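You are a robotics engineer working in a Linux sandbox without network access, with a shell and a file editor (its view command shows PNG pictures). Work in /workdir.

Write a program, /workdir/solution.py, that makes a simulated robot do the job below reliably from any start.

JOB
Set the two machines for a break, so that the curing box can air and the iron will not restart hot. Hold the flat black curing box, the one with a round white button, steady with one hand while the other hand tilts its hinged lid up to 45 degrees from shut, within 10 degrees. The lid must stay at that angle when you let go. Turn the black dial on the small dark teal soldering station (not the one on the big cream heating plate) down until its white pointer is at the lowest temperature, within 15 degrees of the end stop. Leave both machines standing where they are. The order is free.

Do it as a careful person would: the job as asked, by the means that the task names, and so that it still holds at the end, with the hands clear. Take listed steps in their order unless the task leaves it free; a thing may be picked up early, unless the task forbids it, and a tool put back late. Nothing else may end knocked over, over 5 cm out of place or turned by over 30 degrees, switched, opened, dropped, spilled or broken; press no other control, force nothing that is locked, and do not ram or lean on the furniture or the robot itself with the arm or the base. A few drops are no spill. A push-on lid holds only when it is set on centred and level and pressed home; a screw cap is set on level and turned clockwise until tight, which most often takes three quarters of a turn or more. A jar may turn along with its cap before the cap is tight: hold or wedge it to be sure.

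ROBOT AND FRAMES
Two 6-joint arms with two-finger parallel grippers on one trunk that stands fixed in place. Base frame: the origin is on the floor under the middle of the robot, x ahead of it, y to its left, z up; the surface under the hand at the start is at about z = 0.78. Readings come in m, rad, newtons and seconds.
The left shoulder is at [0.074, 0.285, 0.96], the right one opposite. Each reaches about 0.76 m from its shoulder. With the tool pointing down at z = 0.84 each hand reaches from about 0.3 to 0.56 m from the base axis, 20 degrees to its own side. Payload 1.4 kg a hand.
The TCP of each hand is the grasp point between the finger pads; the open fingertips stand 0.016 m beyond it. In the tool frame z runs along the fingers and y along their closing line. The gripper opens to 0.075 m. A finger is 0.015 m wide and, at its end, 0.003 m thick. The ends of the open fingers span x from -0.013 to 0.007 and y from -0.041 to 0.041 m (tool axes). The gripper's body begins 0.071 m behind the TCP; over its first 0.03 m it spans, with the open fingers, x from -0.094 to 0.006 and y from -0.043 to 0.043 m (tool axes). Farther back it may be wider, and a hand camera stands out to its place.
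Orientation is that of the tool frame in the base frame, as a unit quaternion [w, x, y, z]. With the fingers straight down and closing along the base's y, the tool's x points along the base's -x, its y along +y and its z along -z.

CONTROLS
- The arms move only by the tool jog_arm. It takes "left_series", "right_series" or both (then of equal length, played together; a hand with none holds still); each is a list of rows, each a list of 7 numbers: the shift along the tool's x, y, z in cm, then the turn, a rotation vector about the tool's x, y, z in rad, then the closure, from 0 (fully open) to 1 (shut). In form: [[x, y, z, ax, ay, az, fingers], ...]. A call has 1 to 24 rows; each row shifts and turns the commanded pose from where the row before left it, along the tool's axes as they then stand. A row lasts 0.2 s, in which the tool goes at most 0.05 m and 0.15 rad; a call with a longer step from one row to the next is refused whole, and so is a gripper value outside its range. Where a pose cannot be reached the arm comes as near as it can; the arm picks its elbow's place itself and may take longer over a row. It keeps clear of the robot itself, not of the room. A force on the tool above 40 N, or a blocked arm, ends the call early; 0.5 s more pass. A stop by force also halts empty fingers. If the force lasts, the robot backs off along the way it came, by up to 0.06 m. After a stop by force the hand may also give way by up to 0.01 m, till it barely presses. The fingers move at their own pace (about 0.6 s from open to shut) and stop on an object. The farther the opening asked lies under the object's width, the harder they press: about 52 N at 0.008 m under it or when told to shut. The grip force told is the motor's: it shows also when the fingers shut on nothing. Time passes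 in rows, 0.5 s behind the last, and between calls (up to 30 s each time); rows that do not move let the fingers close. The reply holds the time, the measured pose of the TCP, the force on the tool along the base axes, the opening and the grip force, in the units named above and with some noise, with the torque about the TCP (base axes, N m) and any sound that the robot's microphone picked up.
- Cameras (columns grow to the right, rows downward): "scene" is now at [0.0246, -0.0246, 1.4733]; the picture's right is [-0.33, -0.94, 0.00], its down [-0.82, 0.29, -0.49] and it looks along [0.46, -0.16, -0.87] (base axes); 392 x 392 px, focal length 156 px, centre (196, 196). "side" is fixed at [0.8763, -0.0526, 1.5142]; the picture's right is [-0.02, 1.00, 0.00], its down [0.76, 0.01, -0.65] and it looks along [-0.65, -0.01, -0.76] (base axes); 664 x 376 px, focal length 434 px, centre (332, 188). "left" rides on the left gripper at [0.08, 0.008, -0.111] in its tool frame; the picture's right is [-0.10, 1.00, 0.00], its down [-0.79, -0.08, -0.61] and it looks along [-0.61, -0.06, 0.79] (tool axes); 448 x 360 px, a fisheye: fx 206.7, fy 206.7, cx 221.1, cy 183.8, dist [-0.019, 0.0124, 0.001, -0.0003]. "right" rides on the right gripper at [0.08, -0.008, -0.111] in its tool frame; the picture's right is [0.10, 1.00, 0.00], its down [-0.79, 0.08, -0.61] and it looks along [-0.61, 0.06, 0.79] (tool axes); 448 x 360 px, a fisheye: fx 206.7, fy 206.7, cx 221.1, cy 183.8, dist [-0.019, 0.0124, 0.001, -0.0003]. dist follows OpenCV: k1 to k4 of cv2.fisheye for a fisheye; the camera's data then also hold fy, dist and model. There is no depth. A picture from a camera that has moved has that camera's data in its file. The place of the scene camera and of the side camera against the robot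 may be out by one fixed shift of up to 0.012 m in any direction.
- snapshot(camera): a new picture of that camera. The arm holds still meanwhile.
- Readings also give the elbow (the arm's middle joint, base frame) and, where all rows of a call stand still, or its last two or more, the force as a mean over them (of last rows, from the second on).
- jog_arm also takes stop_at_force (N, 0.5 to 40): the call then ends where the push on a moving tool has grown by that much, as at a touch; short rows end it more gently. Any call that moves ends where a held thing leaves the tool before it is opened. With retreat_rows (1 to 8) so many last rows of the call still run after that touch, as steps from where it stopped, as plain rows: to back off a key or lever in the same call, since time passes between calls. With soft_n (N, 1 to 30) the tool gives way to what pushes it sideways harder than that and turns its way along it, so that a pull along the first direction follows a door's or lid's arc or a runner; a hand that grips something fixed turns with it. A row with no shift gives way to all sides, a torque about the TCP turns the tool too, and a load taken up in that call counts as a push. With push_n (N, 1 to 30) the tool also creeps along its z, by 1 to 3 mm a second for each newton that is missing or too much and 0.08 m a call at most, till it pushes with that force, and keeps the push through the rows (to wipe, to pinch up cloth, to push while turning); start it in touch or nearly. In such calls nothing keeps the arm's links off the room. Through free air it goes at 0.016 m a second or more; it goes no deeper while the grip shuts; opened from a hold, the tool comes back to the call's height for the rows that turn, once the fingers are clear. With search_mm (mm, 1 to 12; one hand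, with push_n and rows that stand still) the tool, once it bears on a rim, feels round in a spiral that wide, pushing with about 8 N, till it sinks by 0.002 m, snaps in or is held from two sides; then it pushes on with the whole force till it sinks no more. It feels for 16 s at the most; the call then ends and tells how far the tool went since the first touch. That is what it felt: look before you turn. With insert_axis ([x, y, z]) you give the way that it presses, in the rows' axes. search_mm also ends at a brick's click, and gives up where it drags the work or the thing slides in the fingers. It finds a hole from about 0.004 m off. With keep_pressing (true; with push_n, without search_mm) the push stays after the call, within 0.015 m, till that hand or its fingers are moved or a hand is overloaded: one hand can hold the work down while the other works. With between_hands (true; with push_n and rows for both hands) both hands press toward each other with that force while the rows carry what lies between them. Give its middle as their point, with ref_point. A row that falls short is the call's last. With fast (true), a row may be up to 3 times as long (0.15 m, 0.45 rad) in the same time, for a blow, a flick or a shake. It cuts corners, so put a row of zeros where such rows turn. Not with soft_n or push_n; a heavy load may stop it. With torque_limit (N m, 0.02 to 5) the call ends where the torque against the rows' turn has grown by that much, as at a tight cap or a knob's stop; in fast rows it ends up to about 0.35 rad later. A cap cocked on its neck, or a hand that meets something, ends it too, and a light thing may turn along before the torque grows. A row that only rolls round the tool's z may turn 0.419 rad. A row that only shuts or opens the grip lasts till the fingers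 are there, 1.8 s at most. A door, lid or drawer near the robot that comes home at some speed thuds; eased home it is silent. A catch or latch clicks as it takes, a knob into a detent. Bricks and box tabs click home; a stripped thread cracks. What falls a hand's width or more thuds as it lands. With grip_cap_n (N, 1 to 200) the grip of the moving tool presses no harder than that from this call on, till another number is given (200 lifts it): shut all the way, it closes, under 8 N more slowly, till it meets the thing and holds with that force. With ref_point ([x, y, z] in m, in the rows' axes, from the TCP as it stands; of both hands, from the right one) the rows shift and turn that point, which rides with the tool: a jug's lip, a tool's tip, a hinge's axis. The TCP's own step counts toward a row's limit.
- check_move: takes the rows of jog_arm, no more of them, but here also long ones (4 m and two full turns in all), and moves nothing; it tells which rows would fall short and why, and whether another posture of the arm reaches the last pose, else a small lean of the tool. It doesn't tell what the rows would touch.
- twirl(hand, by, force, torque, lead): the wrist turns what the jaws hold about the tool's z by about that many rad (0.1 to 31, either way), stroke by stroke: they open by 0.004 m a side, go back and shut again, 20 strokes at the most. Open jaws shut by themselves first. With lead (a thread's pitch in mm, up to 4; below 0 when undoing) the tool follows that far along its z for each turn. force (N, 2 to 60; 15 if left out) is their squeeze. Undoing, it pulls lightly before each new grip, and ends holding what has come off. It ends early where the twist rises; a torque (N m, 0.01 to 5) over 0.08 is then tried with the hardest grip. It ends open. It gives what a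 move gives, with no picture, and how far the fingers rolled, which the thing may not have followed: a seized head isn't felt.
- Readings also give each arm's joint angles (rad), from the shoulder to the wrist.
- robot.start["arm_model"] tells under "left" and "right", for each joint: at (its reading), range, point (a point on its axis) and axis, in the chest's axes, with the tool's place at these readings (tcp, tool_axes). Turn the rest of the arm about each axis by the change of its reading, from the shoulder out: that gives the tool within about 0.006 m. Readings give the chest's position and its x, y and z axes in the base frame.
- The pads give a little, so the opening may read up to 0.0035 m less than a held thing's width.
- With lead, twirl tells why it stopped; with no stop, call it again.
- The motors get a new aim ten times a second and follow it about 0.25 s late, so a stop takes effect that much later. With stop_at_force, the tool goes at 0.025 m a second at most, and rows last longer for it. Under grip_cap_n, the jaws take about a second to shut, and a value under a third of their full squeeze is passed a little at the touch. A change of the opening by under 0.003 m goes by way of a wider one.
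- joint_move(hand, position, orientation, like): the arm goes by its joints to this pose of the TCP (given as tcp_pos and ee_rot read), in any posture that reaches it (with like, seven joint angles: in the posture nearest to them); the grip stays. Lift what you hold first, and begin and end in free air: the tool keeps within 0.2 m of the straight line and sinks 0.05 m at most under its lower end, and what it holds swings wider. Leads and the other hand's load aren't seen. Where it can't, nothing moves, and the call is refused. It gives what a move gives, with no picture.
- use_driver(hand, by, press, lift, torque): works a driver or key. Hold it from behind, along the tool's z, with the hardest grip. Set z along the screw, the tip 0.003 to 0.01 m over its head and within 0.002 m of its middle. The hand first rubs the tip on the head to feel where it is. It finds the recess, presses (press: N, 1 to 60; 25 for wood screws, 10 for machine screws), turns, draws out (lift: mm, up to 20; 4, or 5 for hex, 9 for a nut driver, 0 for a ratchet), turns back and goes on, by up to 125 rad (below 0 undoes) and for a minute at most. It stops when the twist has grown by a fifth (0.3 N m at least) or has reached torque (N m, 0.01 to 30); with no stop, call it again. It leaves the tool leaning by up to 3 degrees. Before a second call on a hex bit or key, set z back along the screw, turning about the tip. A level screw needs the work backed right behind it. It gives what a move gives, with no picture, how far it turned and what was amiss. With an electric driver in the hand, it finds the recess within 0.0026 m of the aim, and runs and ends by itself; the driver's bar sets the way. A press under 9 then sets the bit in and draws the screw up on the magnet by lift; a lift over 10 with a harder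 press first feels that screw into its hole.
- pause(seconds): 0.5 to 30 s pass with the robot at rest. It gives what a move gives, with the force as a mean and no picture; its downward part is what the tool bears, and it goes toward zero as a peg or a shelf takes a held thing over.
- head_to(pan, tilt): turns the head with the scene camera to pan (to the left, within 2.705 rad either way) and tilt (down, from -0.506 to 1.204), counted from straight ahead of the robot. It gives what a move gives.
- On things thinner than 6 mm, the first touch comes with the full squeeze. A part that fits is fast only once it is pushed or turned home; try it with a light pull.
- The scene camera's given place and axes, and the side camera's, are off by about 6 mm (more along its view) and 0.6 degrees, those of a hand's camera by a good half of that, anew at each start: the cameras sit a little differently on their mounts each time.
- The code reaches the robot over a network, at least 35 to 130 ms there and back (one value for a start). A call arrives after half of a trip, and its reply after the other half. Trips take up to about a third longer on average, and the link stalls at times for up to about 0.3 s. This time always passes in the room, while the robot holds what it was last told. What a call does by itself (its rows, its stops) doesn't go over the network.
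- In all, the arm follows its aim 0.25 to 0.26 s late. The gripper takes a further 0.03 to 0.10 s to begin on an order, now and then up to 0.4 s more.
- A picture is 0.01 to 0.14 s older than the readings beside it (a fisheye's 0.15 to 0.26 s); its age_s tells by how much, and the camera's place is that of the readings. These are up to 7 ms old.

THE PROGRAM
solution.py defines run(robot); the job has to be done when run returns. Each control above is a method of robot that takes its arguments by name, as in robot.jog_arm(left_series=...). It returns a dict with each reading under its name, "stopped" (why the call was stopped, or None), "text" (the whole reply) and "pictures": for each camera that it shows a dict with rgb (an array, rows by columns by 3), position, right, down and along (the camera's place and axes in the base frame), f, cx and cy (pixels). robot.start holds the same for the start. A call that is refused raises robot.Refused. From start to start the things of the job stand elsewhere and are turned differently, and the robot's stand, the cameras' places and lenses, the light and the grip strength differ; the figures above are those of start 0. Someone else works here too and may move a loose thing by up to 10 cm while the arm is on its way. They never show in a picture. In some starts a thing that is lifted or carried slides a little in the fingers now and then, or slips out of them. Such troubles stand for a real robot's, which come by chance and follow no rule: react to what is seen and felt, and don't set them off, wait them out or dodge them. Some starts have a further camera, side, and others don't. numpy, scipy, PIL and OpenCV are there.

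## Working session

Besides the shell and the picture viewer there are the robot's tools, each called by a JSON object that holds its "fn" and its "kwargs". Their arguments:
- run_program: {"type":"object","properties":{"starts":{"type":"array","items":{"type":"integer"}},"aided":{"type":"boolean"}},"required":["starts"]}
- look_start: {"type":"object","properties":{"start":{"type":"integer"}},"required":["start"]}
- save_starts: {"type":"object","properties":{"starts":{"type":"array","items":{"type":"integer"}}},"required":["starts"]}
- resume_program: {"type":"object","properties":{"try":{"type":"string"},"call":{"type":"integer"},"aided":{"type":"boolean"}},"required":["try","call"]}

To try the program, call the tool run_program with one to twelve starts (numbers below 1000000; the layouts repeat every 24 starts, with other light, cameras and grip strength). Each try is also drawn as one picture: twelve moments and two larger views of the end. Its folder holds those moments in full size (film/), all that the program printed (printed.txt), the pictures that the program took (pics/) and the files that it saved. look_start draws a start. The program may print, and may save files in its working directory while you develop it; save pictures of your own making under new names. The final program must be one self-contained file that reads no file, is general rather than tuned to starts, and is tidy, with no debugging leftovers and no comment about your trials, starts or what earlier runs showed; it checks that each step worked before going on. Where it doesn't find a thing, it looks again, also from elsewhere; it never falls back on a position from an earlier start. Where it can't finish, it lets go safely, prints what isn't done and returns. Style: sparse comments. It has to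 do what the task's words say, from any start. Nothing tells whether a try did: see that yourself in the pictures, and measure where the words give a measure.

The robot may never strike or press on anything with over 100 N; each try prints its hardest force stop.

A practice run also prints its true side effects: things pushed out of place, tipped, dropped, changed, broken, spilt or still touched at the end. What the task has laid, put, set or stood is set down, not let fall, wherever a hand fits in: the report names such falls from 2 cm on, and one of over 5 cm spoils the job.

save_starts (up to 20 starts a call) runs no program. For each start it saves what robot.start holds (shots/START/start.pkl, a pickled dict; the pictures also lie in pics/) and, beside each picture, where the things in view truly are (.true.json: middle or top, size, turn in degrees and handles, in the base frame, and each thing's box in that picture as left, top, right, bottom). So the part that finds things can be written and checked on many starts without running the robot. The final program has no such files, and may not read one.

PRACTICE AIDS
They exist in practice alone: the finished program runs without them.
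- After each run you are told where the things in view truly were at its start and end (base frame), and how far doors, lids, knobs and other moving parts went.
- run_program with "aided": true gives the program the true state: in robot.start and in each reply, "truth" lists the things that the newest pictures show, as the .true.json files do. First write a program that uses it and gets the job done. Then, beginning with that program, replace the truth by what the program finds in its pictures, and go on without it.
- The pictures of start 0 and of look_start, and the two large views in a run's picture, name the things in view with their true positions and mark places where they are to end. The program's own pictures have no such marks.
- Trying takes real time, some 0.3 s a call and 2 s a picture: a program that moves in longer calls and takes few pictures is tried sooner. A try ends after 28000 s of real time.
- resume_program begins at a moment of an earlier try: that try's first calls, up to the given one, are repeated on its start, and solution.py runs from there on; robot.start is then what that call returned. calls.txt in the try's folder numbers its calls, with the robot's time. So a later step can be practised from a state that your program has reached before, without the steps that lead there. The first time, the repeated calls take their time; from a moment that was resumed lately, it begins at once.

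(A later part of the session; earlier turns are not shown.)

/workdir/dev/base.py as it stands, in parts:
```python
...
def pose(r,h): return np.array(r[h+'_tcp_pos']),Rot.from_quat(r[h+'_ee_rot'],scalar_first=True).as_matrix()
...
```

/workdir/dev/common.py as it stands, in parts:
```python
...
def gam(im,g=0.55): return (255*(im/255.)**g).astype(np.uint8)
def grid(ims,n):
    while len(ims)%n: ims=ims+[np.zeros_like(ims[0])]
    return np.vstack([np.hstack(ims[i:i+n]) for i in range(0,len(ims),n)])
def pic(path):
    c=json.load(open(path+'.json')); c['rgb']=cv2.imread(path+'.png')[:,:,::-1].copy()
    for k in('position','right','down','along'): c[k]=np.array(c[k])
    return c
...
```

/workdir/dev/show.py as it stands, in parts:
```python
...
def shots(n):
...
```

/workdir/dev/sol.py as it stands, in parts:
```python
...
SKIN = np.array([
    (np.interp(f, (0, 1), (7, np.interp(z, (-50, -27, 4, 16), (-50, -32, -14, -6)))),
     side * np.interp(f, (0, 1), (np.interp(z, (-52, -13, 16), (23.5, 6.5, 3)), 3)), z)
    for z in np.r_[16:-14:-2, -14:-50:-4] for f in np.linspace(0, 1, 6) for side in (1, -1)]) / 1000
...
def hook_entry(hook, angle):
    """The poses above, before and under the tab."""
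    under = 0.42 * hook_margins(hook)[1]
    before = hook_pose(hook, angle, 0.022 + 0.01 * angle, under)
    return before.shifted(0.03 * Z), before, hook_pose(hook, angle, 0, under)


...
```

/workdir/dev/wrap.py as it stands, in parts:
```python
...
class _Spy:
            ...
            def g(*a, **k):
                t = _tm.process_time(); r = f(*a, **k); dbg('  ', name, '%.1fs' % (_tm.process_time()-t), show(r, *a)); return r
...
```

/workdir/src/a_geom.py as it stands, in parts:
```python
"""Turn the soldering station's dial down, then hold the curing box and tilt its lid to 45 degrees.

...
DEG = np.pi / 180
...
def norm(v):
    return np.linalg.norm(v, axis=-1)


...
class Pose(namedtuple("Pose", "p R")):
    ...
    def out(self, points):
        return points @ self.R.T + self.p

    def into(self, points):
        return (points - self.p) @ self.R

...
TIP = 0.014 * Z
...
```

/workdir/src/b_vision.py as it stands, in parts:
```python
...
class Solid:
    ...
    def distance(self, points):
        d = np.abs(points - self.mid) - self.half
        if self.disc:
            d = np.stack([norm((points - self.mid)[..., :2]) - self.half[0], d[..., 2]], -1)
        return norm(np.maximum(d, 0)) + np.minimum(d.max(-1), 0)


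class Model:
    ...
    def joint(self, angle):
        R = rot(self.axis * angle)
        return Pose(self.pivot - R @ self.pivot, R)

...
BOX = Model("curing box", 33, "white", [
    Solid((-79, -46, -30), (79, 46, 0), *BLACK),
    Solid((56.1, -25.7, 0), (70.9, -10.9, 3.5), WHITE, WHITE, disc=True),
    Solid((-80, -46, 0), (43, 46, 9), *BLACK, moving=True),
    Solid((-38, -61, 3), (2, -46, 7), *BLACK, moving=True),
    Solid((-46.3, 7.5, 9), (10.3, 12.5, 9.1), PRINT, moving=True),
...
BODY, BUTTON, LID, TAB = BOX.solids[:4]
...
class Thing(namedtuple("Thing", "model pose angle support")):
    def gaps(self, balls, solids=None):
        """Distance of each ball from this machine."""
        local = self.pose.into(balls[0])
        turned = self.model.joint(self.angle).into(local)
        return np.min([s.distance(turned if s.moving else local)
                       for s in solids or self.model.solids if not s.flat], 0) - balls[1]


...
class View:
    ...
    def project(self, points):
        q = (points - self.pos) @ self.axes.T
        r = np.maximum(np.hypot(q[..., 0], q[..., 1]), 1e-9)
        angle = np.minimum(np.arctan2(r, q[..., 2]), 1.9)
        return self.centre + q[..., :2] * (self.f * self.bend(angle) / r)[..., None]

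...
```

```bash
cd /workdir && grep -v '^#' runs/006_start27/dbg.txt | sed 's/soldering station/S/; s/curing box/B/; s/array//g; s/  */ /g' | cut -c1-190
```

```text
 mount_error 0.1s [ 3.6 -0.3 -1. ]
 mount_error 0.1s [ 4.5 -2.9 -9. ]
 detect 1.3s ('B', ([ 0.571, -0.061, 0.795]), 1, 0.6)
 detect 1.4s ('B', ([ 0.577, -0.044, 0.8 ]), 0, 0.61)
 detect 0.9s ('S', ([0.616, 0.081, 0.822]), -92, 0.57)
 detect 0.9s ('S', ([0.636, 0.087, 0.81 ]), -91, 0.52)
 detect 0.6s ('fume fan', ([ 0.575, -0.247, 0.774]), -92, 0.74)
 detect 0.7s ('fume fan', ([ 0.586, -0.233, 0.779]), -91, 0.73)
 #15 SEE l S 0.65 [0.616 0.087 0.827] d [-1.4 7.2 -1.2] [0.9 0.8 0.9] ang 0.0 tcp [10.5 6.7 69.7]
 inspect 0.6s [('curi', ([ 0.561, -0.047]), 1, 0.59), ('sold', ([0.617, 0.087]), -91, 0.65), ('fume', ([ 0.566, -0.234]), -90, 0.61)]
 read_dial 0.0s 71.2
 plan_dial 0.1s [39. 33.381 73.233]
 staging_pose 0.3s [0. 0. 0.025]
 #18 SEE l S 0.60 [0.616 0.086 0.827] d [-0.9 -0.9 -1.1] [-1.1 0.2 -0.6] ang 0.0 tcp [ 2.8 3.1 56.3]
 #21 SEE l S 0.54 [0.616 0.085 0.827] d [-0. -0.8 0.5] [ 0.1 -0.4 -0.1] ang 0.0 tcp [ 2.7 0.3 29.7]
 detect 0.0s None
 #29 SEE l S 0.45 [0.616 0.085 0.828] d [-0.2 0. 0.4] [-1.5 -0.6 -0.5] ang 0.0 tcp [ 2.7 -0.6 7.5]
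 detect 0.0s None
 #33 SEE l S 0.45 [0.616 0.086 0.828] d [0.5 0.6 0.2] [-0.7 0.2 0.3] ang 0.0 tcp [ 3.4 -0.5 10.1]
 #40 SEE l S 0.65 [0.613 0.088 0.827] d [-3.6 1.2 -1.3] [1.1 0.9 1.5] ang 0.0 tcp [ 3. 9.1 70.4]
 inspect 0.5s [('curi', ([ 0.56 , -0.047]), 1, 0.59), ('sold', ([0.614, 0.088]), -89, 0.65), ('fume', ([ 0.565, -0.235]), -90, 0.62)]
 read_dial 0.0s -3.3
 #44 SEE r B 0.67 [ 0.563 -0.041 0.809] d [ 2.7 6.1 -3.8] [-0.6 1.5 -1.2] ang 1.2 tcp [ -1.3 -4.2 134.2]
 inspect 0.5s [('curi', ([ 0.565, -0.04 ]), 0, 0.67), ('sold', ([0.619, 0.089]), -90, 0.56), ('fume', ([ 0.572, -0.229]), -92, 0.62)]
 read_lid 0.3s (1.0, 0.67)
 plan_lid 8.4s ['left', ([-0.911, 0.761, 0.458, 0.066, 0.033]), ([ 0.786, 0.946, -1.557, -0.005])]
 staging_pose 0.2s [0. 0. 0.025]
 #48 SEE l B 0.58 [ 0.559 -0.049 0.81 ] d [-6. -9.6 -3. ] [-0.1 2.6 0.6] ang 0.0 tcp [70.9 40. 70.4]
 #51 SEE l B 0.56 [ 0.559 -0.05 0.812] d [-0.4 -0.5 1.8] [ 0.1 -0.3 -0.3] ang 0.0 tcp [68.4 31.9 34.6]
 #56 SEE l B 0.55 [ 0.56 -0.049 0.813] d [1.3 1.3 1.5] [ 0.4 -0.2 -0.5] ang 0.0 tcp [66. 29. 17.4]
 staging_pose 0.3s [-0.025 -0.025 0.025]
 #62 SEE r B 0.54 [ 0.564 -0.039 0.806] d [-1.3 0.9 -7.1] [-1.2 1.6 -3.4] ang 0.0 tcp [ -41.2 -109.1 45.9]
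 #66 SEE r B 0.49 [ 0.565 -0.038 0.808] d [0.7 0.7 1.9] [ 1. 0.2 -0.7] ang 0.0 tcp [-22.8 -76.8 14.1]
 #70 SEE r B 0.54 [ 0.564 -0.04 0.809] d [-0.1 -2. 1.7] [-0.7 1.3 1.9] ang 0.0 tcp [-26.7 -74.8 -19.7]
 #75 SEE r B 0.50 [ 0.564 -0.041 0.81 ] d [-0.1 -1.1 0.7] [-0.4 -0.3 0.1] ang 0.0 tcp [-24. -76.9 -18.4]
 #85 SEE r B 0.53 [ 0.562 -0.034 0.81 ] d [-2.5 7.6 -0.2] [-0.3 0.1 -1.7] ang 0.0 tcp [-18.5 -62.2 -15.3]
 #90 SEE r B 0.58 [ 0.56 -0.029 0.81 ] d [-2. 5. 0.5] [ 0.2 -0. -3.8] ang 0.0 tcp [-17.7 -61.1 -15.5]
 #93 SEE r B 0.55 [ 0.558 -0.024 0.811] d [-1.9 4.5 1. ] [-0. 0.1 -3.1] ang 0.0 tcp [-18.8 -60.1 -15.7]
 #96 SEE r B 0.55 [ 0.556 -0.022 0.812] d [-1.5 2.2 0.4] [-0. -0.2 -4.1] ang 0.0 tcp [-18.7 -59.3 -16. ]
SETBACK the right hand does not get to its place
 detect 1.3s ('B', ([ 0.56 , -0.035, 0.801]), -13, 0.64)
 detect 1.3s ('B', ([ 0.564, -0.03 , 0.807]), -14, 0.65)
 detect 0.7s ('S', ([0.61 , 0.088, 0.827]), -90, 0.6)
 detect 0.8s ('S', ([0.621, 0.083, 0.824]), -89, 0.57)
 detect 0.5s ('fume fan', ([ 0.571, -0.242, 0.776]), -91, 0.64)
 detect 0.5s ('fume fan', ([ 0.577, -0.236, 0.784]), -91, 0.53)
 #114 SEE r B 0.66 [ 0.56 -0.027 0.812] d [-7.3 1.4 -1.3] [-0.5 1.5 0.5] ang 1.1 tcp [ 11.5 -0. 131.9]
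 inspect 0.4s [('sold', ([0.62 , 0.087]), -90, 0.57), ('fume', ([ 0.564, -0.229]), -92, 0.66), ('curi', ([ 0.561, -0.027]), -14, 0.66)]
 read_lid 0.2s (1.0, 0.66)
 plan_lid 8.6s ['left', ([-0.615, 0.787, 0.331, 0.068, 0.034]), ([ 1.041, 0.958, -1.578, -0.004])]
 staging_pose 0.2s [0. 0. 0.025]
 #118 SEE l B 0.57 [ 0.556 -0.032 0.81 ] d [-4.8 -5.1 -2.9] [0.9 2.2 0.7] ang 0.0 tcp [72.6 41.3 69.3]
 #126 SEE l B 0.55 [ 0.554 -0.032 0.812] d [-1.9 0.5 2.3] [-0.2 -0.4 0.4] ang 0.0 tcp [74. 30.6 36.4]
 #134 SEE l B 0.52 [ 0.554 -0.031 0.814] d [0.1 1. 1.1] [ 0.1 -0.3 0.9] ang 0.0 tcp [73.5 29.1 22.1]
 #140 SEE l B 0.56 [ 0.555 -0.033 0.813] d [ 0.9 -1.9 -0.1] [ 0.1 0.6 -1.9] ang 0.0 tcp [67.9 35.8 20.2]
 #147 SEE l B 0.52 [ 0.555 -0.032 0.813] d [-0.6 1.1 -0.1] [-0.1 -0.3 0.9] ang 0.0 tcp [72.1 29.6 20.5]
 staging_pose 0.2s [ 0. -0.025 0.025]
 #154 SEE r B 0.53 [ 0.561 -0.022 0.805] d [-0.3 5. -7.5] [ 0.1 2.1 -0.5] ang 0.0 tcp [ -13.1 -108.1 49.9]
 #160 SEE r B 0.53 [ 0.559 -0.027 0.81 ] d [-1.4 -4.4 4. ] [-1.1 1. 0.1] ang 0.0 tcp [-22.3 -73.6 5.8]
 #164 SEE r B 0.54 [ 0.56 -0.026 0.809] d [ 0.9 0.3 -0.5] [ 0. -0.7 -0.9] ang 0.0 tcp [-22. -78.2 13.2]
 #168 SEE r B 0.54 [ 0.558 -0.024 0.81 ] d [-2.2 2. 0.9] [-0.1 0.5 0.4] ang 0.0 tcp [-19.6 -77.6 -18.1]
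 #175 SEE r B 0.55 [ 0.558 -0.025 0.81 ] d [ 0.3 -0.6 0.5] [-0.2 0.1 0.3] ang 0.0 tcp [-23.9 -76.3 -16.6]
 #182 SEE r B 0.57 [ 0.557 -0.024 0.811] d [-0.9 0.6 0.1] [0.2 0.3 0.6] ang 0.0 tcp [-23.4 -55.3 -17.6]
 #190 SEE r B 0.52 [ 0.563 -0.021 0.809] d [ 6. 3. -1.6] [ 1.1 -2.3 0. ] ang 14.2 tcp [-27.7 -59.7 18.1]
 #197 SEE r B 0.53 [ 0.566 -0.025 0.811] d [ 2.3 -3.2 2.1] [1.3 0.7 0.9] ang 25.0 tcp [-28.4 -40.4 36.3]
 #201 SEE r B 0.55 [ 0.565 -0.024 0.811] d [-0.5 1. -0.2] [-0.5 1.3 1.6] ang 38.3 tcp [-23.1 -33.1 57.3]
 #206 SEE r B 0.58 [ 0.564 -0.023 0.812] d [-1.2 1.1 0.9] [-0.5 -0.8 0.1] ang 36.3 tcp [-21.4 -26.7 64.4]
 #209 SEE r B 0.59 [ 0.564 -0.023 0.812] d [-0.4 -0.3 0.3] [-0.2 0.1 0. ] ang 39.2 tcp [-21.1 -19.6 72.5]
SETBACK the lid does not follow the fingers
 detect 1.0s ('B', ([0.391, 0.239, 0.816]), -31, 0.38)
 detect 1.0s ('B', ([0.39 , 0.238, 0.816]), -31, 0.42)
 detect 1.0s ('B', ([0.406, 0.21 , 0.817]), 4, 0.53)
 detect 1.0s ('B', ([0.406, 0.21 , 0.817]), 4, 0.53)
 detect 0.4s ('S', ([0.617, 0.091, 0.818]), -89, 0.63)
 detect 0.1s ('S', ([ 0.528, -0.324, 0.81 ]), 89, 0.25)
 detect 0.3s ('fume fan', ([ 0.56 , -0.236, 0.779]), -89, 0.57)
 detect 0.1s ('fume fan', ([ 0.578, -0.236, 0.779]), -89, 0.63)
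 detect 1.0s ('B', ([0.389, 0.138, 0.82 ]), -2, 0.35)
SETBACK lost sight of the B
 detect 1.0s ('B', ([0.433, 0.24 , 0.793]), -60, 0.42)
 detect 1.0s ('B', ([0.427, 0.238, 0.797]), -59, 0.4)
 detect 1.0s ('B', ([ 0.584, -0.031, 0.803]), -10, 0.46)
 detect 1.0s ('B', ([ 0.585, -0.029, 0.804]), -11, 0.49)
 detect 0.3s ('S', ([0.616, 0.092, 0.826]), -88, 0.58)
 detect 0.8s ('S', ([0.633, 0.091, 0.826]), -89, 0.55)
 detect 0.3s ('fume fan', ([ 0.577, -0.244, 0.775]), -92, 0.71)
 detect 0.5s ('fume fan', ([0.315, 0.396, 0.832]), -91, 0.42)
 #237 SEE r B 0.51 [ 0.563 -0.024 0.813] d [-25.7 3.8 0.1] [-0.8 0.4 0.1] ang 44.7 tcp [ 30.4 2.3 134. ]
 inspect 0.4s [('sold', ([0.624, 0.096]), -90, 0.61), ('fume', ([ 0.555, -0.245]), -91, 0.71), ('curi', ([ 0.563, -0.024]), -11, 0.51)]
 read_lid 0.2s (47.2, 0.63)
```

```bash
cd /workdir/dev && python show.py 6 2>&1 | tail -1; sed -i "s#def rundir(n): .*#def rundir(n): return sorted(glob.glob('/workdir/runs/*_start%d'%int(n)))[-1]#" show.py; python show.py 27 33 56 75 85 96 147 182 190 201 206 209 237; grep '^#' ../runs/006_start27/dbg.txt | awk -F'[# ]' '($2>=49&&$2<=59)||($2>=76&&$2<=88)||($2>=119&&$2<=132)' | sed 's/  */ /g' | cut -c1-120
```

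```text
[(4, 'l'), (6, 'r'), (9, 'l'), (11, 'r'), (15, 'l'), (18, 'l'), (21, 'l'), (29, 'l'), (33, 'l'), (40, 'l'), (44, 'r'), (48, 'l'), (51, 'l'), (56, 'l'), (62, 'r'), (66, 'r'), (70, 'r'), (75, 'r'), (85, 'r'), (90, 'r'), (93, 'r'), (96, 'r'), (107, 'l'), (111, 'r'), (114, 'r'), (118, 'l'), (126, 'l'), (134, 'l'), (140, 'l'), (147, 'l'), (154, 'r'), (160, 'r'), (164, 'r'), (168, 'r'), (175, 'r'), (182, 'r'), (190, 'r'), (197, 'r'), (201, 'r'), (206, 'r'), (209, 'r'), (219, 'l'), (223, 'r'), (226, 'r'), (230, 'l'), (234, 'r'), (237, 'r')]
[(4, 'l'), (6, 'r'), (9, 'l'), (11, 'r'), (15, 'l'), (18, 'l'), (21, 'l'), (29, 'l'), (33, 'l'), (40, 'l'), (44, 'r'), (48, 'l'), (51, 'l'), (56, 'l'), (62, 'r'), (66, 'r'), (70, 'r'), (75, 'r'), (85, 'r'), (90, 'r'), (93, 'r'), (96, 'r'), (107, 'l'), (111, 'r'), (114, 'r'), (118, 'l'), (126, 'l'), (134, 'l'), (140, 'l'), (147, 'l'), (154, 'r'), (160, 'r'), (164, 'r'), (168, 'r'), (175, 'r'), (182, 'r'), (190, 'r'), (197, 'r'), (201, 'r'), (206, 'r'), (209, 'r'), (219, 'l'), (223, 'r'), (226, 'r'), (230, 'l'), (234, 'r'), (237, 'r')]
#49 t=75.7 l n=4 [ 0.622 -0.013 0.848] err [0.9 2.6 6. ] [-0.2 -0.7 -0.2] F [-8.9, 5.8, 0.3] w 0.0001 
#52 t=78.1 l n=2 [ 0.62 -0.015 0.833] err [2.3 1.1 9.7] [-0.3 -0.9 -0.1] F [1.2, -0.5, 1.9] w 0.0001 
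#53 t=78.9 l n=1 [ 0.619 -0.013 0.829] err [1.3 1. 4. ] [-0.2 -0.4 -0.1] F [5.6, -1.8, 1.6] w 0.0001 
#54 t=79.7 l n=1 [ 0.62 -0.013 0.835] err [1.7 1.1 3.7] [-0.2 -0.5 -0. ] F [-1.5, 1.6, 0.1] w 0.0001 
#57 t=82.0 l n=1 [ 0.621 -0.012 0.827] err [0.9 0.3 6.4] [-0.3 -0.3 0.1] F [-8.6, 3.6, 0.3] w 0.0001 
#58 t=82.8 l n=1 [ 0.621 -0.012 0.825] err [ 0.5 -0. 7.7] [-0.2 -0.3 0.2] F [-3.4, 1.8, 0.9] w 0.0001 
#59 t=85.1 l n=8 [0.593 0.005 0.773] err [ 28.6 -14.8 51.3] [-4.6 -8. -0.5] F [-11.1, 4.9, 6.3] w 0.0001 
#76 t=103.7 r n=2 [ 0.532 -0.114 0.813] err [-3.2 -0.4 -5.9] [-0. 0.8 -0.1] F [-1.7, -1.8, -4.1] w 0.0 
#77 t=104.5 r n=1 [ 0.532 -0.114 0.811] err [-2.8 0.2 -4.2] [ 0. 0.9 -0.1] F [0.1, -0.6, -1.2] w 0.0 
#78 t=105.5 r n=2 [ 0.532 -0.104 0.809] err [-3.3 -3.1 -0.8] [-0.2 0.7 -0.2] F [-3.2, -3.3, 1.9] w 0.0 
#79 t=106.3 r n=1 [ 0.532 -0.101 0.806] err [-1.8 -5.6 1.1] [-0.4 0.6 -0.7] F [-4.9, -3.7, 3.2] w 0.0 
#80 t=107.2 r n=1 [ 0.531 -0.098 0.804] err [-0.1 -7.9 2.3] [-0.4 0.6 -1.2] F [-3.1, -4.0, 3.2] w 0.0 
#81 t=108.0 r n=1 [ 0.529 -0.096 0.803] err [ 1.6 -8.9 3.8] [-0.5 0.5 -1.2] F [-2.7, -3.6, 2.6] w 0.0 
#82 t=108.8 r n=1 [ 0.527 -0.095 0.801] err [ 2.7 -7.5 4.7] [-0.5 0.2 -1.2] F [2.6, -2.3, 2.3] w 0.0 
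#83 t=109.6 r n=1 [ 0.526 -0.096 0.8 ] err [ 4.1 -6.2 5.9] [-0.3 -0.1 -1.2] F [0.5, -1.2, 4.6] w 0.0 
#86 t=111.8 r n=1 [ 0.52 -0.089 0.799] err [ 6.1 -8.2 6.6] [-0.3 -0.4 -1.4] F [0.4, -3.0, 3.6] w 0.0 
#87 t=112.7 r n=1 [ 0.518 -0.087 0.798] err [ 7.6 -9.6 8. ] [-0.4 -0.7 -1.9] F [-0.1, -3.0, 1.9] w 0.0 
#88 t=113.5 r n=1 [ 0.517 -0.085 0.797] err [ 8.2 -9. 9.2] [-0.4 -1. -1.9] F [1.4, -1.1, 4.0] w 0.0 
#119 t=168.7 l n=4 [ 0.626 -0.015 0.849] err [1.1 3.4 8.6] [-0.5 -0.7 -0.3] F [-2.7, 2.1, 1.2] w 0.0 
#120 t=169.5 l n=1 [ 0.626 -0.014 0.844] err [ 2. 2.8 12. ] [-0.6 -1.1 -0.3] F [-6.4, 3.4, 1.1] w 0.0 
#121 t=170.3 l n=1 [ 0.625 -0.014 0.84 ] err [1.9 2.6 8.1] [-0.5 -0.8 -0.4] F [2.1, 0.1, 1.5] w 0.0 
#122 t=171.1 l n=1 [ 0.626 -0.014 0.844] err [1.5 2.6 3.8] [-0.4 -0.6 -0.3] F [-1.6, 0.0, 0.3] w 0.0 
#123 t=172.0 l n=1 [ 0.626 -0.014 0.848] err [0.1 3.3 0.7] [-0.3 -0.4 -0.3] F [-6.0, 3.1, -0.1] w 0.0 
#124 t=172.8 l n=1 [ 0.627 -0.014 0.852] err [0.7 2.7 4.8] [-0.5 -0.8 -0.4] F [-6.2, 3.6, -0.3] w 0.0 
#127 t=175.2 l n=2 [ 0.624 -0.012 0.835] err [-1.1 3.4 -6.4] [ 0.1 0.4 -0.4] F [7.9, -4.4, -0.3] w 0.0 
#128 t=176.2 l n=2 [ 0.626 -0.013 0.847] err [ 0.6 2.7 -4.3] [-0.2 0. -0.4] F [-2.2, 2.5, -0.6] w 0.0 
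#129 t=177.0 l n=1 [ 0.624 -0.012 0.844] err [-0.6 2.8 -8.1] [ 0.1 0.4 -0.4] F [8.9, -5.0, -0.8] w 0.0 
#130 t=177.8 l n=1 [ 0.625 -0.013 0.848] err [ -2.2 3.5 -10.8] [ 0.2 0.7 -0.3] F [-2.9, 2.1, -2.7] w 0.0 
#131 t=178.6 l n=1 [ 0.627 -0.013 0.851] err [-0.9 2.6 -3.4] [-0.1 0. -0.4] F [-9.3, 4.6, -1.5] w 0.0 
#132 t=179.4 l n=1 [ 0.626 -0.012 0.843] err [0.9 1.5 0.3] [-0.3 -0.2 -0.4] F [5.6, -3.2, 0.1] w 0.0 
```

View /workdir/dev/out/a.png

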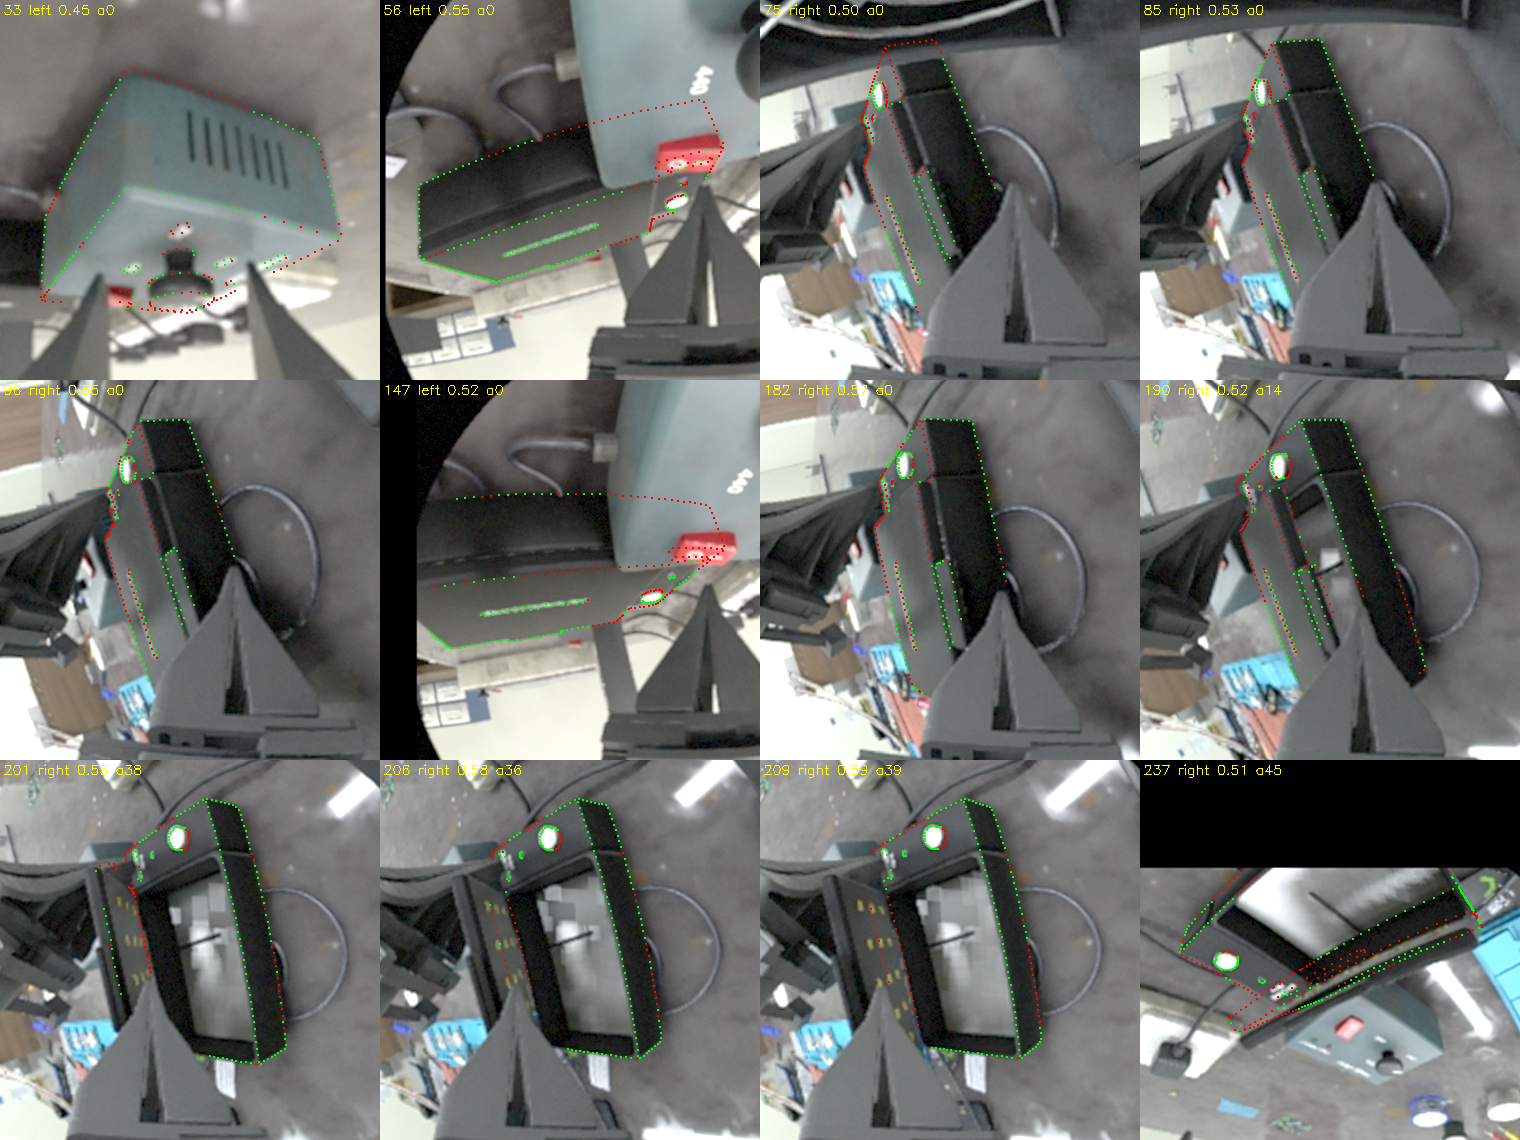

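```bash
cd /workdir && ls runs/006_start27/pics | head -8; sed -n '86,90p' runs/006_start27/calls.txt | cut -c1-150; cat > solution.py <<'E'
def run(robot):
    for c in ("side", "scene", "left", "right"):
        try: robot.snapshot(camera=c)
        except Exception as e: print(c, e)
E
```

```text
000_left.json
000_left.png
000_right.json
000_right.png
000_scene.json
000_scene.png
000_side.json
000_side.png
86 111.8 s jog_arm
87 112.7 s jog_arm
88 113.5 s jog_arm
89 114.6 s pause
90 114.7 s snapshot
```

{"fn": "resume_program", "kwargs": {"try": "006_start27", "call": 81, "aided": true}}

```text
start 27: the program ran to its end; ended at 108 s after 4 calls; force stops 0; side effects: uv box is still touched; uv box lid is still touched; picture: runs/007_start27/film.png
truly, at the start (base frame, m): UV curing box middle [0.557, -0.047, 0.799], turned 1.0 degrees; curing box lid middle [0.541, -0.049, 0.82], turned to -0.0 degrees (shut 0.0, open 100.0); temperature dial middle [0.614, 0.083, 0.839], turned to 70.0 degrees (shut 0.0, open 240.0); heating plate dial middle [0.355, -0.365, 0.836], turned to 0.0 degrees (shut 0.0, open 240.0); charging board middle [0.353, 0.414, 0.781], turned -28.0 degrees; white supply lead middle [0.401, 0.53, 0.844]; blue phone mainboard middle [0.325, 0.27, 0.79], turned -73.0 degrees; scorched rubber block middle [0.409, 0.345, 0.787], turned 0.0 degrees; long rubber block middle [0.417, 0.375, 0.787], turned 0.0 degrees; tan supply lead middle [0.415, 0.528, 0.845]; loudspeaker module middle [0.396, 0.446, 0.785], turned -28.0 degrees; copper heat spreader middle [0.388, 0.457, 0.78], turned -12.0 degrees; red supply lead middle [0.388, 0.54, 0.832]; beige supply lead middle [0.409, 0.538, 0.84]; heating plate switch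 middle [0.357, -0.432, 0.827], turned to -12.0 degrees (shut -12.0, open 12.0); phone back cover middle [0.398, 0.469, 0.784], turned -121.0 degrees
truly, at the end (base frame, m): UV curing box middle [0.557, -0.045, 0.799], turned -1.0 degrees; curing box lid middle [0.54, -0.046, 0.82], turned to -0.0 degrees (shut 0.0, open 100.0); temperature dial middle [0.611, 0.085, 0.839], turned to 0.0 degrees (shut 0.0, open 240.0); soldering station switch middle [0.604, 0.033, 0.83], turned to -12.0 degrees (shut -12.0, open 12.0); curing box button middle [0.62, -0.063, 0.812], slid to -0.0 (shut 0.0, open 0.002); soldering station cord middle [0.674, -0.029, 0.799]; soldering station middle [0.618, 0.067, 0.804], turned -88.0 degrees; soldering iron cord middle [0.495, -0.024, 0.785]; curing box cord middle [0.661, -0.093, 0.796]; fume fan middle [0.57, -0.23, 0.842], turned -90.0 degrees; fan rotor middle [0.585, -0.23, 0.847], turned to -0.0 degrees (shut 0.0, open 360.0); soldering station plug middle [0.757, -0.045, 0.81], turned -90.0 degrees; paper warranty label middle [0.461, 0.024, 0.783], its own corners [[0.443, 0.036, 0.783], [0.463, 0.001, 0.78], [0.48, 0.012, 0.782], [0.46, 0.046, 0.784]], 100% lying open; spare part pack middle [0.481, 0.045, 0.782], turned 0.0 degrees; right mat lid middle [0.495, 0.092, 0.788], turned to -0.0 degrees (shut 0.0, open 130.0); fume fan cord middle [0.671, -0.227, 0.799]
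truly, parts that move: curing box lid turns from 0 (shut) to 100 (open) degrees: -0 at the start, -0 to -0 on the way, -0 at the end; temperature dial turns from 0 (shut) to 240 (open) degrees: 70 at the start, 0 to 70 on the way, 0 at the end; heating plate dial turns from 0 (shut) to 240 (open) degrees: 0 at the start, 0 to 0 on the way, 0 at the end; heating plate switch turns from -12 (shut) to 12 (open) degrees: -12 at the start, -12 to -12 on the way, -12 at the end; tweezers arm turns from 0 (shut) to 5 (open) degrees: -0 at the start, -0 to -0 on the way, -0 at the end; left mat lid turns from 0 (shut) to 130 (open) degrees: -0 at the start, -0 to -0 on the way, -0 at the end; middle mat lid turns from 0 (shut) to 130 (open) degrees: -0 at the start, -0 to -0 on the way, -0 at the end; soldering station switch turns from -12 (shut) to 12 (open) degrees: -12 at the start, -12 to -12 on the way, -12 at the end
```

```bash
cd /workdir/dev && ls ../runs/007_start27/pics | grep png; cat > t1.py <<'E'
from show import *
d='../runs/007_start27/pics/'
ims=[]
for f in sorted(glob.glob(d+'*.png')):
    if '000_' in f: continue
    c=pic(f[:-4]); P=np.array([.535,-.105,.82]); u,v=project(c,P); k=500/(0.16*c['f']/norm(P-c['position']))
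    if 'left' in f: u,v=project(c,np.array([.56,-.09,.82]))
    if 'right' in f: k*=1.8
    im=cv2.warpAffine(c['rgb'],np.array([[k,0,250-k*u],[0,k,250-k*v]]),(500,500),flags=cv2.INTER_CUBIC); ims.append(np.clip(gam(im,.5)*1.4,0,255).astype(np.uint8)[:,:,::-1])
cv2.imwrite('out/a.png',grid([ims[0],ims[2],ims[3]],3))
E
python t1.py
```

```text
099_side.png
100_scene.png
101_left.png
102_right.png
```

View /workdir/dev/out/a.png

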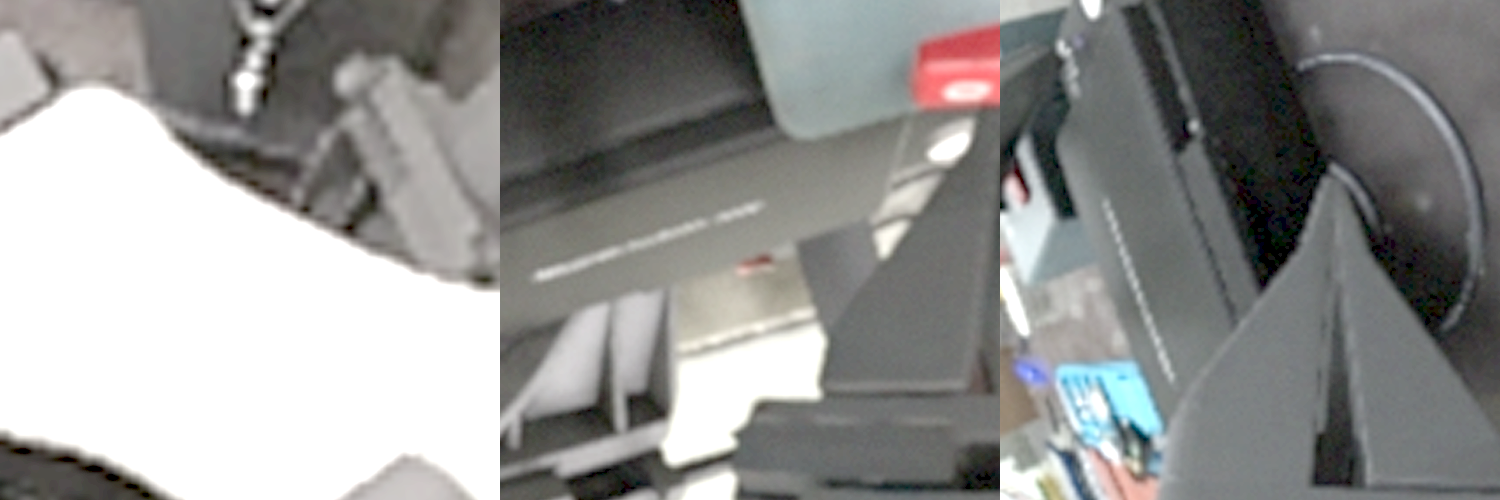

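```bash
cd /workdir/dev && sed -i "s#def rundir(n): .*#def rundir(n): return sorted(glob.glob('/workdir/runs/*_start%d/log.pkl'%int(n)))[-1][:-8]#" show.py; cat > t1.py <<'E'
from show import *
for s,ks in (27,(85,90,93,96,182,190,197)),(35,range(200)),(0,(94,103,114,121)):
  for d in shots(s):
    if d['k'] in ks and d['seen'] and d['seen'].model is BOX and d['width']<.01:
        t=d['seen']; g=t.gaps((d['tool'].out(SKIN),0),[TAB]); k=g.argmin()
        if g[k]>.015: continue
        corner=lambda x:(1000*d['tool'].into(t.pose.out(BOX.joint(t.angle).out(np.array([x,-.061,.003]))))).round(1)
        print(s,d['k'],'ang %.0f gap %.1f'%(t.angle/DEG,g[k]*1000),SKIN[k]*1000,'corners in tool',corner(-.038),corner(.002))
h=np.array([0.786,0.946,-1.557,-0.005]); u=hook_entry(h,0)[2]; print(TAB.distance(u.out(SKIN)).min(),u.out(TIP))
E
python t1.py; grep -v '^#' ../runs/006_start35/dbg.txt | sed 's/soldering station/S/; s/curing box/B/; s/array//g; s/  */ /g' | grep -v detect | cut -c1-150
```

```text
27 85 ang 0 gap 3.8 [-15.374  -3.579  -8.   ] corners in tool [-14.8  -7.3  -7.1] [ 13.5 -23.9  15.7]
27 90 ang 0 gap 3.6 [-15.374  -3.579  -8.   ] corners in tool [-14.6  -7.1  -8.2] [ 14.4 -22.8  14.4]
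27 93 ang 0 gap 4.5 [-10.477  -4.255 -10.   ] corners in tool [-13.   -7.6  -8.2] [ 15.7 -23.2  14.9]
27 96 ang 0 gap 4.4 [-10.477  -4.255 -10.   ] corners in tool [-12.9  -7.6  -8.6] [ 16.4 -22.9  13.9]
27 182 ang 0 gap 5.9 [-9.781 -4.159 -8.   ] corners in tool [ -9.4 -10.1  -7.9] [ 25.  -21.2   9.1]
27 190 ang 14 gap 1.7 [-9.8  -3.29  4.  ] corners in tool [-10.3  -4.8   3.4] [ 23.8 -20.9  16.8]
27 197 ang 25 gap -1.4 [-2.794 -4.303 -2.   ] corners in tool [-2.  -1.9 -5.3] [ 32.2 -13.1  12.2]
35 87 ang 0 gap 13.4 [ 7. -3. 16.] corners in tool [ 22.3 -10.5  14.7] [13.  11.2 47. ]
35 96 ang 0 gap 5.0 [-3.258  4.448 -4.   ] corners in tool [-4.3  9.4 -4.3] [-14.   31.   27.9]
35 104 ang 10 gap -0.6 [-0.333  3.579  8.   ] corners in tool [-3.9  2.3  7.1] [-13.4  27.4  36.7]
35 108 ang 18 gap 0.4 [-0.333  3.579  8.   ] corners in tool [-4.3  3.9  6.3] [-16.4  27.9  36. ]
35 116 ang 50 gap 14.0 [ 7.     5.897 -8.   ] corners in tool [13.2 18.6 -7.5] [ 3.5 41.2 24. ]
35 119 ang 50 gap 12.5 [ 7.     5.655 -6.   ] corners in tool [10.  18.6 -6.7] [ 0.1 41.2 24.7]
0 94 ang 0 gap 7.3 [-20.968  -3.     -8.   ] corners in tool [-34.6  -8.8  -8.9] [  4.9 -13.1  -4. ]
0 103 ang 7 gap 2.7 [-14.  -3.   4.] corners in tool [-31.   -3.6   3. ] [ 8.5 -8.   7.5]
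0 114 ang 31 gap 1.7 [-16.323  -3.      0.   ] corners in tool [-34.9  -3.1  -1.1] [ 4.8 -6.4  2.2]
0 121 ang 47 gap 1.8 [-6. -3. 16.] corners in tool [-35.5  -4.   -0.2] [ 4.3 -7.3  2.9]
0.003704841988347199 [-0.024 -0.056 -0.017]
 mount_error 0.1s [0.7 2.6 1.6]
 mount_error 0.1s [-5.9 -1. 2.1]
 #15 SEE l S 0.71 [0.618 0.075 0.835] d [-3.9 -7.7 6.5] [-2.1 -1.4 0.6] ang 0.0 tcp [-0.7 12.7 59.4]
 inspect 0.6s [('curi', ([ 0.559, -0.084]), -65, 0.83), ('sold', ([0.615, 0.076]), -87, 0.71), ('fume', ([ 0.585, -0.252]), -86, 0.57)]
 read_dial 0.0s 71.3
 plan_dial 0.1s [42. 28.625 73.274]
 staging_pose 0.3s [0. 0. 0.025]
 #18 SEE l S 0.68 [0.613 0.078 0.835] d [-2.4 1.6 7.2] [-2. -0.5 -0.1] ang 0.0 tcp [ 6.2 2.7 37.8]
 #21 SEE l S 0.66 [0.612 0.078 0.835] d [-0.1 0.7 -0.1] [-0.2 -0. -0.3] ang 0.0 tcp [ 4.1 1.6 30.7]
 #25 SEE l S 0.57 [0.612 0.078 0.835] d [-0.7 -0.2 -0.3] [-1.4 -0.4 -0.1] ang 0.0 tcp [3.2 2.2 9.5]
 #32 SEE l S 0.72 [0.615 0.075 0.834] d [ 0.4 -1. 6. ] [-2.1 -1.4 1.2] ang 0.0 tcp [ 6.8 8.2 63.5]
 inspect 0.5s [('curi', ([ 0.558, -0.084]), -65, 0.8), ('sold', ([0.613, 0.076]), -86, 0.72), ('fume', ([ 0.585, -0.254]), -86, 0.58)]
 read_dial 0.0s -3.6
 #36 SEE r B 0.69 [ 0.544 -0.074 0.803] d [-14.6 9.7 -10.1] [-0.2 2.7 -2.4] ang 2.5 tcp [ 12.9 7. 141.7]
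 inspect 0.5s [('curi', ([ 0.551, -0.069]), -67, 0.69), ('sold', ([0.613, 0.084]), -89, 0.53), ('fume', ([ 0.569, -0.232]), -90, 0.58)]
 read_lid 0.2s (2.4, 0.69)
 plan_lid 8.8s ['right', ([ 2.014, 0.985, -1.265, 0.072, -0.039]), ([ 0.211, 0.946, 1.51 , -0.009])]
 staging_pose 0.3s [-0.025 0. 0.025]
 #39 SEE r B 0.58 [ 0.552 -0.067 0.797] d [ 1.5 1.8 -16.5] [2.7 2.9 0.3] ang 0.0 tcp [ 54.2 -67. 80.6]
 #43 SEE r B 0.40 [ 0.556 -0.068 0.8 ] d [ 3.7 -1. 3.5] [-2. -1.5 -2.3] ang 0.0 tcp [ 69.8 -37.5 27.7]
SETBACK lost sight of the B
 #60 SEE r B 0.68 [ 0.544 -0.079 0.804] d [-9.7 -5.2 -8.9] [-0.6 3.7 0.2] ang 1.9 tcp [ -2.7 4.6 140.7]
 inspect 0.5s [('sold', ([0.616, 0.075]), -90, 0.55), ('fume', ([ 0.569, -0.242]), -89, 0.58), ('curi', ([ 0.552, -0.078]), -67, 0.68)]
 read_lid 0.3s (1.9, 0.68)
 plan_lid 9.1s ['right', ([ 1.724, 1.107, 1.279, 0.071, -0.038]), ([ 0.201, 0.952, 1.496, -0.009])]
 staging_pose 0.3s [-0.025 0. 0.025]
 #63 SEE r B 0.57 [ 0.553 -0.068 0.799] d [ 0.7 10.3 -13.6] [2.7 3.1 1.7] ang 0.0 tcp [ 66.7 -68.4 79.2]
 #67 SEE r B 0.54 [ 0.557 -0.069 0.802] d [ 4.2 -1.6 2.7] [-0.3 0.8 0.1] ang 0.0 tcp [ 72.4 -39.3 30.4]
 #71 SEE r B 0.50 [ 0.555 -0.07 0.804] d [-1.7 -0.7 1.8] [-0.1 -0.4 -0.8] ang 0.0 tcp [ 75. -34.3 16.2]
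 #77 SEE r B 0.50 [ 0.555 -0.068 0.804] d [-0.8 1.8 0.1] [ 0.2 -0.4 0.1] ang 0.0 tcp [ 76.1 -38.5 18.6]
 staging_pose 0.3s [-0.025 0. 0.025]
 #83 SEE l B 0.67 [ 0.544 -0.081 0.823] d [-8.3 -3.2 9.7] [0.4 3.1 1.2] ang 0.0 tcp [-39.3 -92.4 30.6]
 #87 SEE l B 0.64 [ 0.546 -0.078 0.822] d [ 1.8 3. -0.3] [ 0.5 -0.3 0.5] ang 0.0 tcp [-27.7 -80.8 13.5]
 #91 SEE l B 0.64 [ 0.546 -0.076 0.824] d [0.2 2. 1.2] [-0.9 0.1 -0.1] ang 0.0 tcp [-26.3 -80. -17.2]
 #96 SEE l B 0.69 [ 0.546 -0.077 0.825] d [-0.3 -1.1 1. ] [ 0.2 -0.5 0. ] ang 0.0 tcp [-29.4 -55.7 -15.4]
 #104 SEE l B 0.64 [ 0.547 -0.081 0.823] d [ 1.4 -3.2 -1.5] [ 1.2 -2. 0.9] ang 9.8 tcp [-35.2 -55.9 14.7]
 #108 SEE l B 0.63 [ 0.551 -0.086 0.826] d [ 4.4 -5.7 3.4] [ 1.4 1.9 -2.4] ang 17.9 tcp [-36. -51.9 28. ]
 #113 SEE l B 0.56 [ 0.551 -0.084 0.824] d [-0.8 1.9 -2.3] [-1.3 0.5 0.4] ang 49.7 tcp [-25.1 -40. 55.4]
 #116 SEE l B 0.58 [ 0.551 -0.084 0.824] d [ 0.2 0.1 -0.3] [ 0.2 -0.2 0.1] ang 49.9 tcp [-28.3 -37. 59.5]
 #119 SEE l B 0.61 [ 0.551 -0.085 0.824] d [-0.2 -0.5 0.2] [-0.1 -0.1 -0.1] ang 50.1 tcp [-29.7 -33.8 60. ]
 #128 SEE r B 0.69 [ 0.548 -0.076 0.803] d [ -4.2 1.7 -10. ] [ 0.3 3.2 -0.3] ang 49.9 tcp [ -0.2 1.7 142. ]
 inspect 0.5s [('sold', ([0.614, 0.085]), -88, 0.52), ('fume', ([ 0.571, -0.234]), -90, 0.61), ('curi', ([ 0.555, -0.072]), -68, 0.69)]
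 read_lid 0.2s (50.0, 0.69)
```

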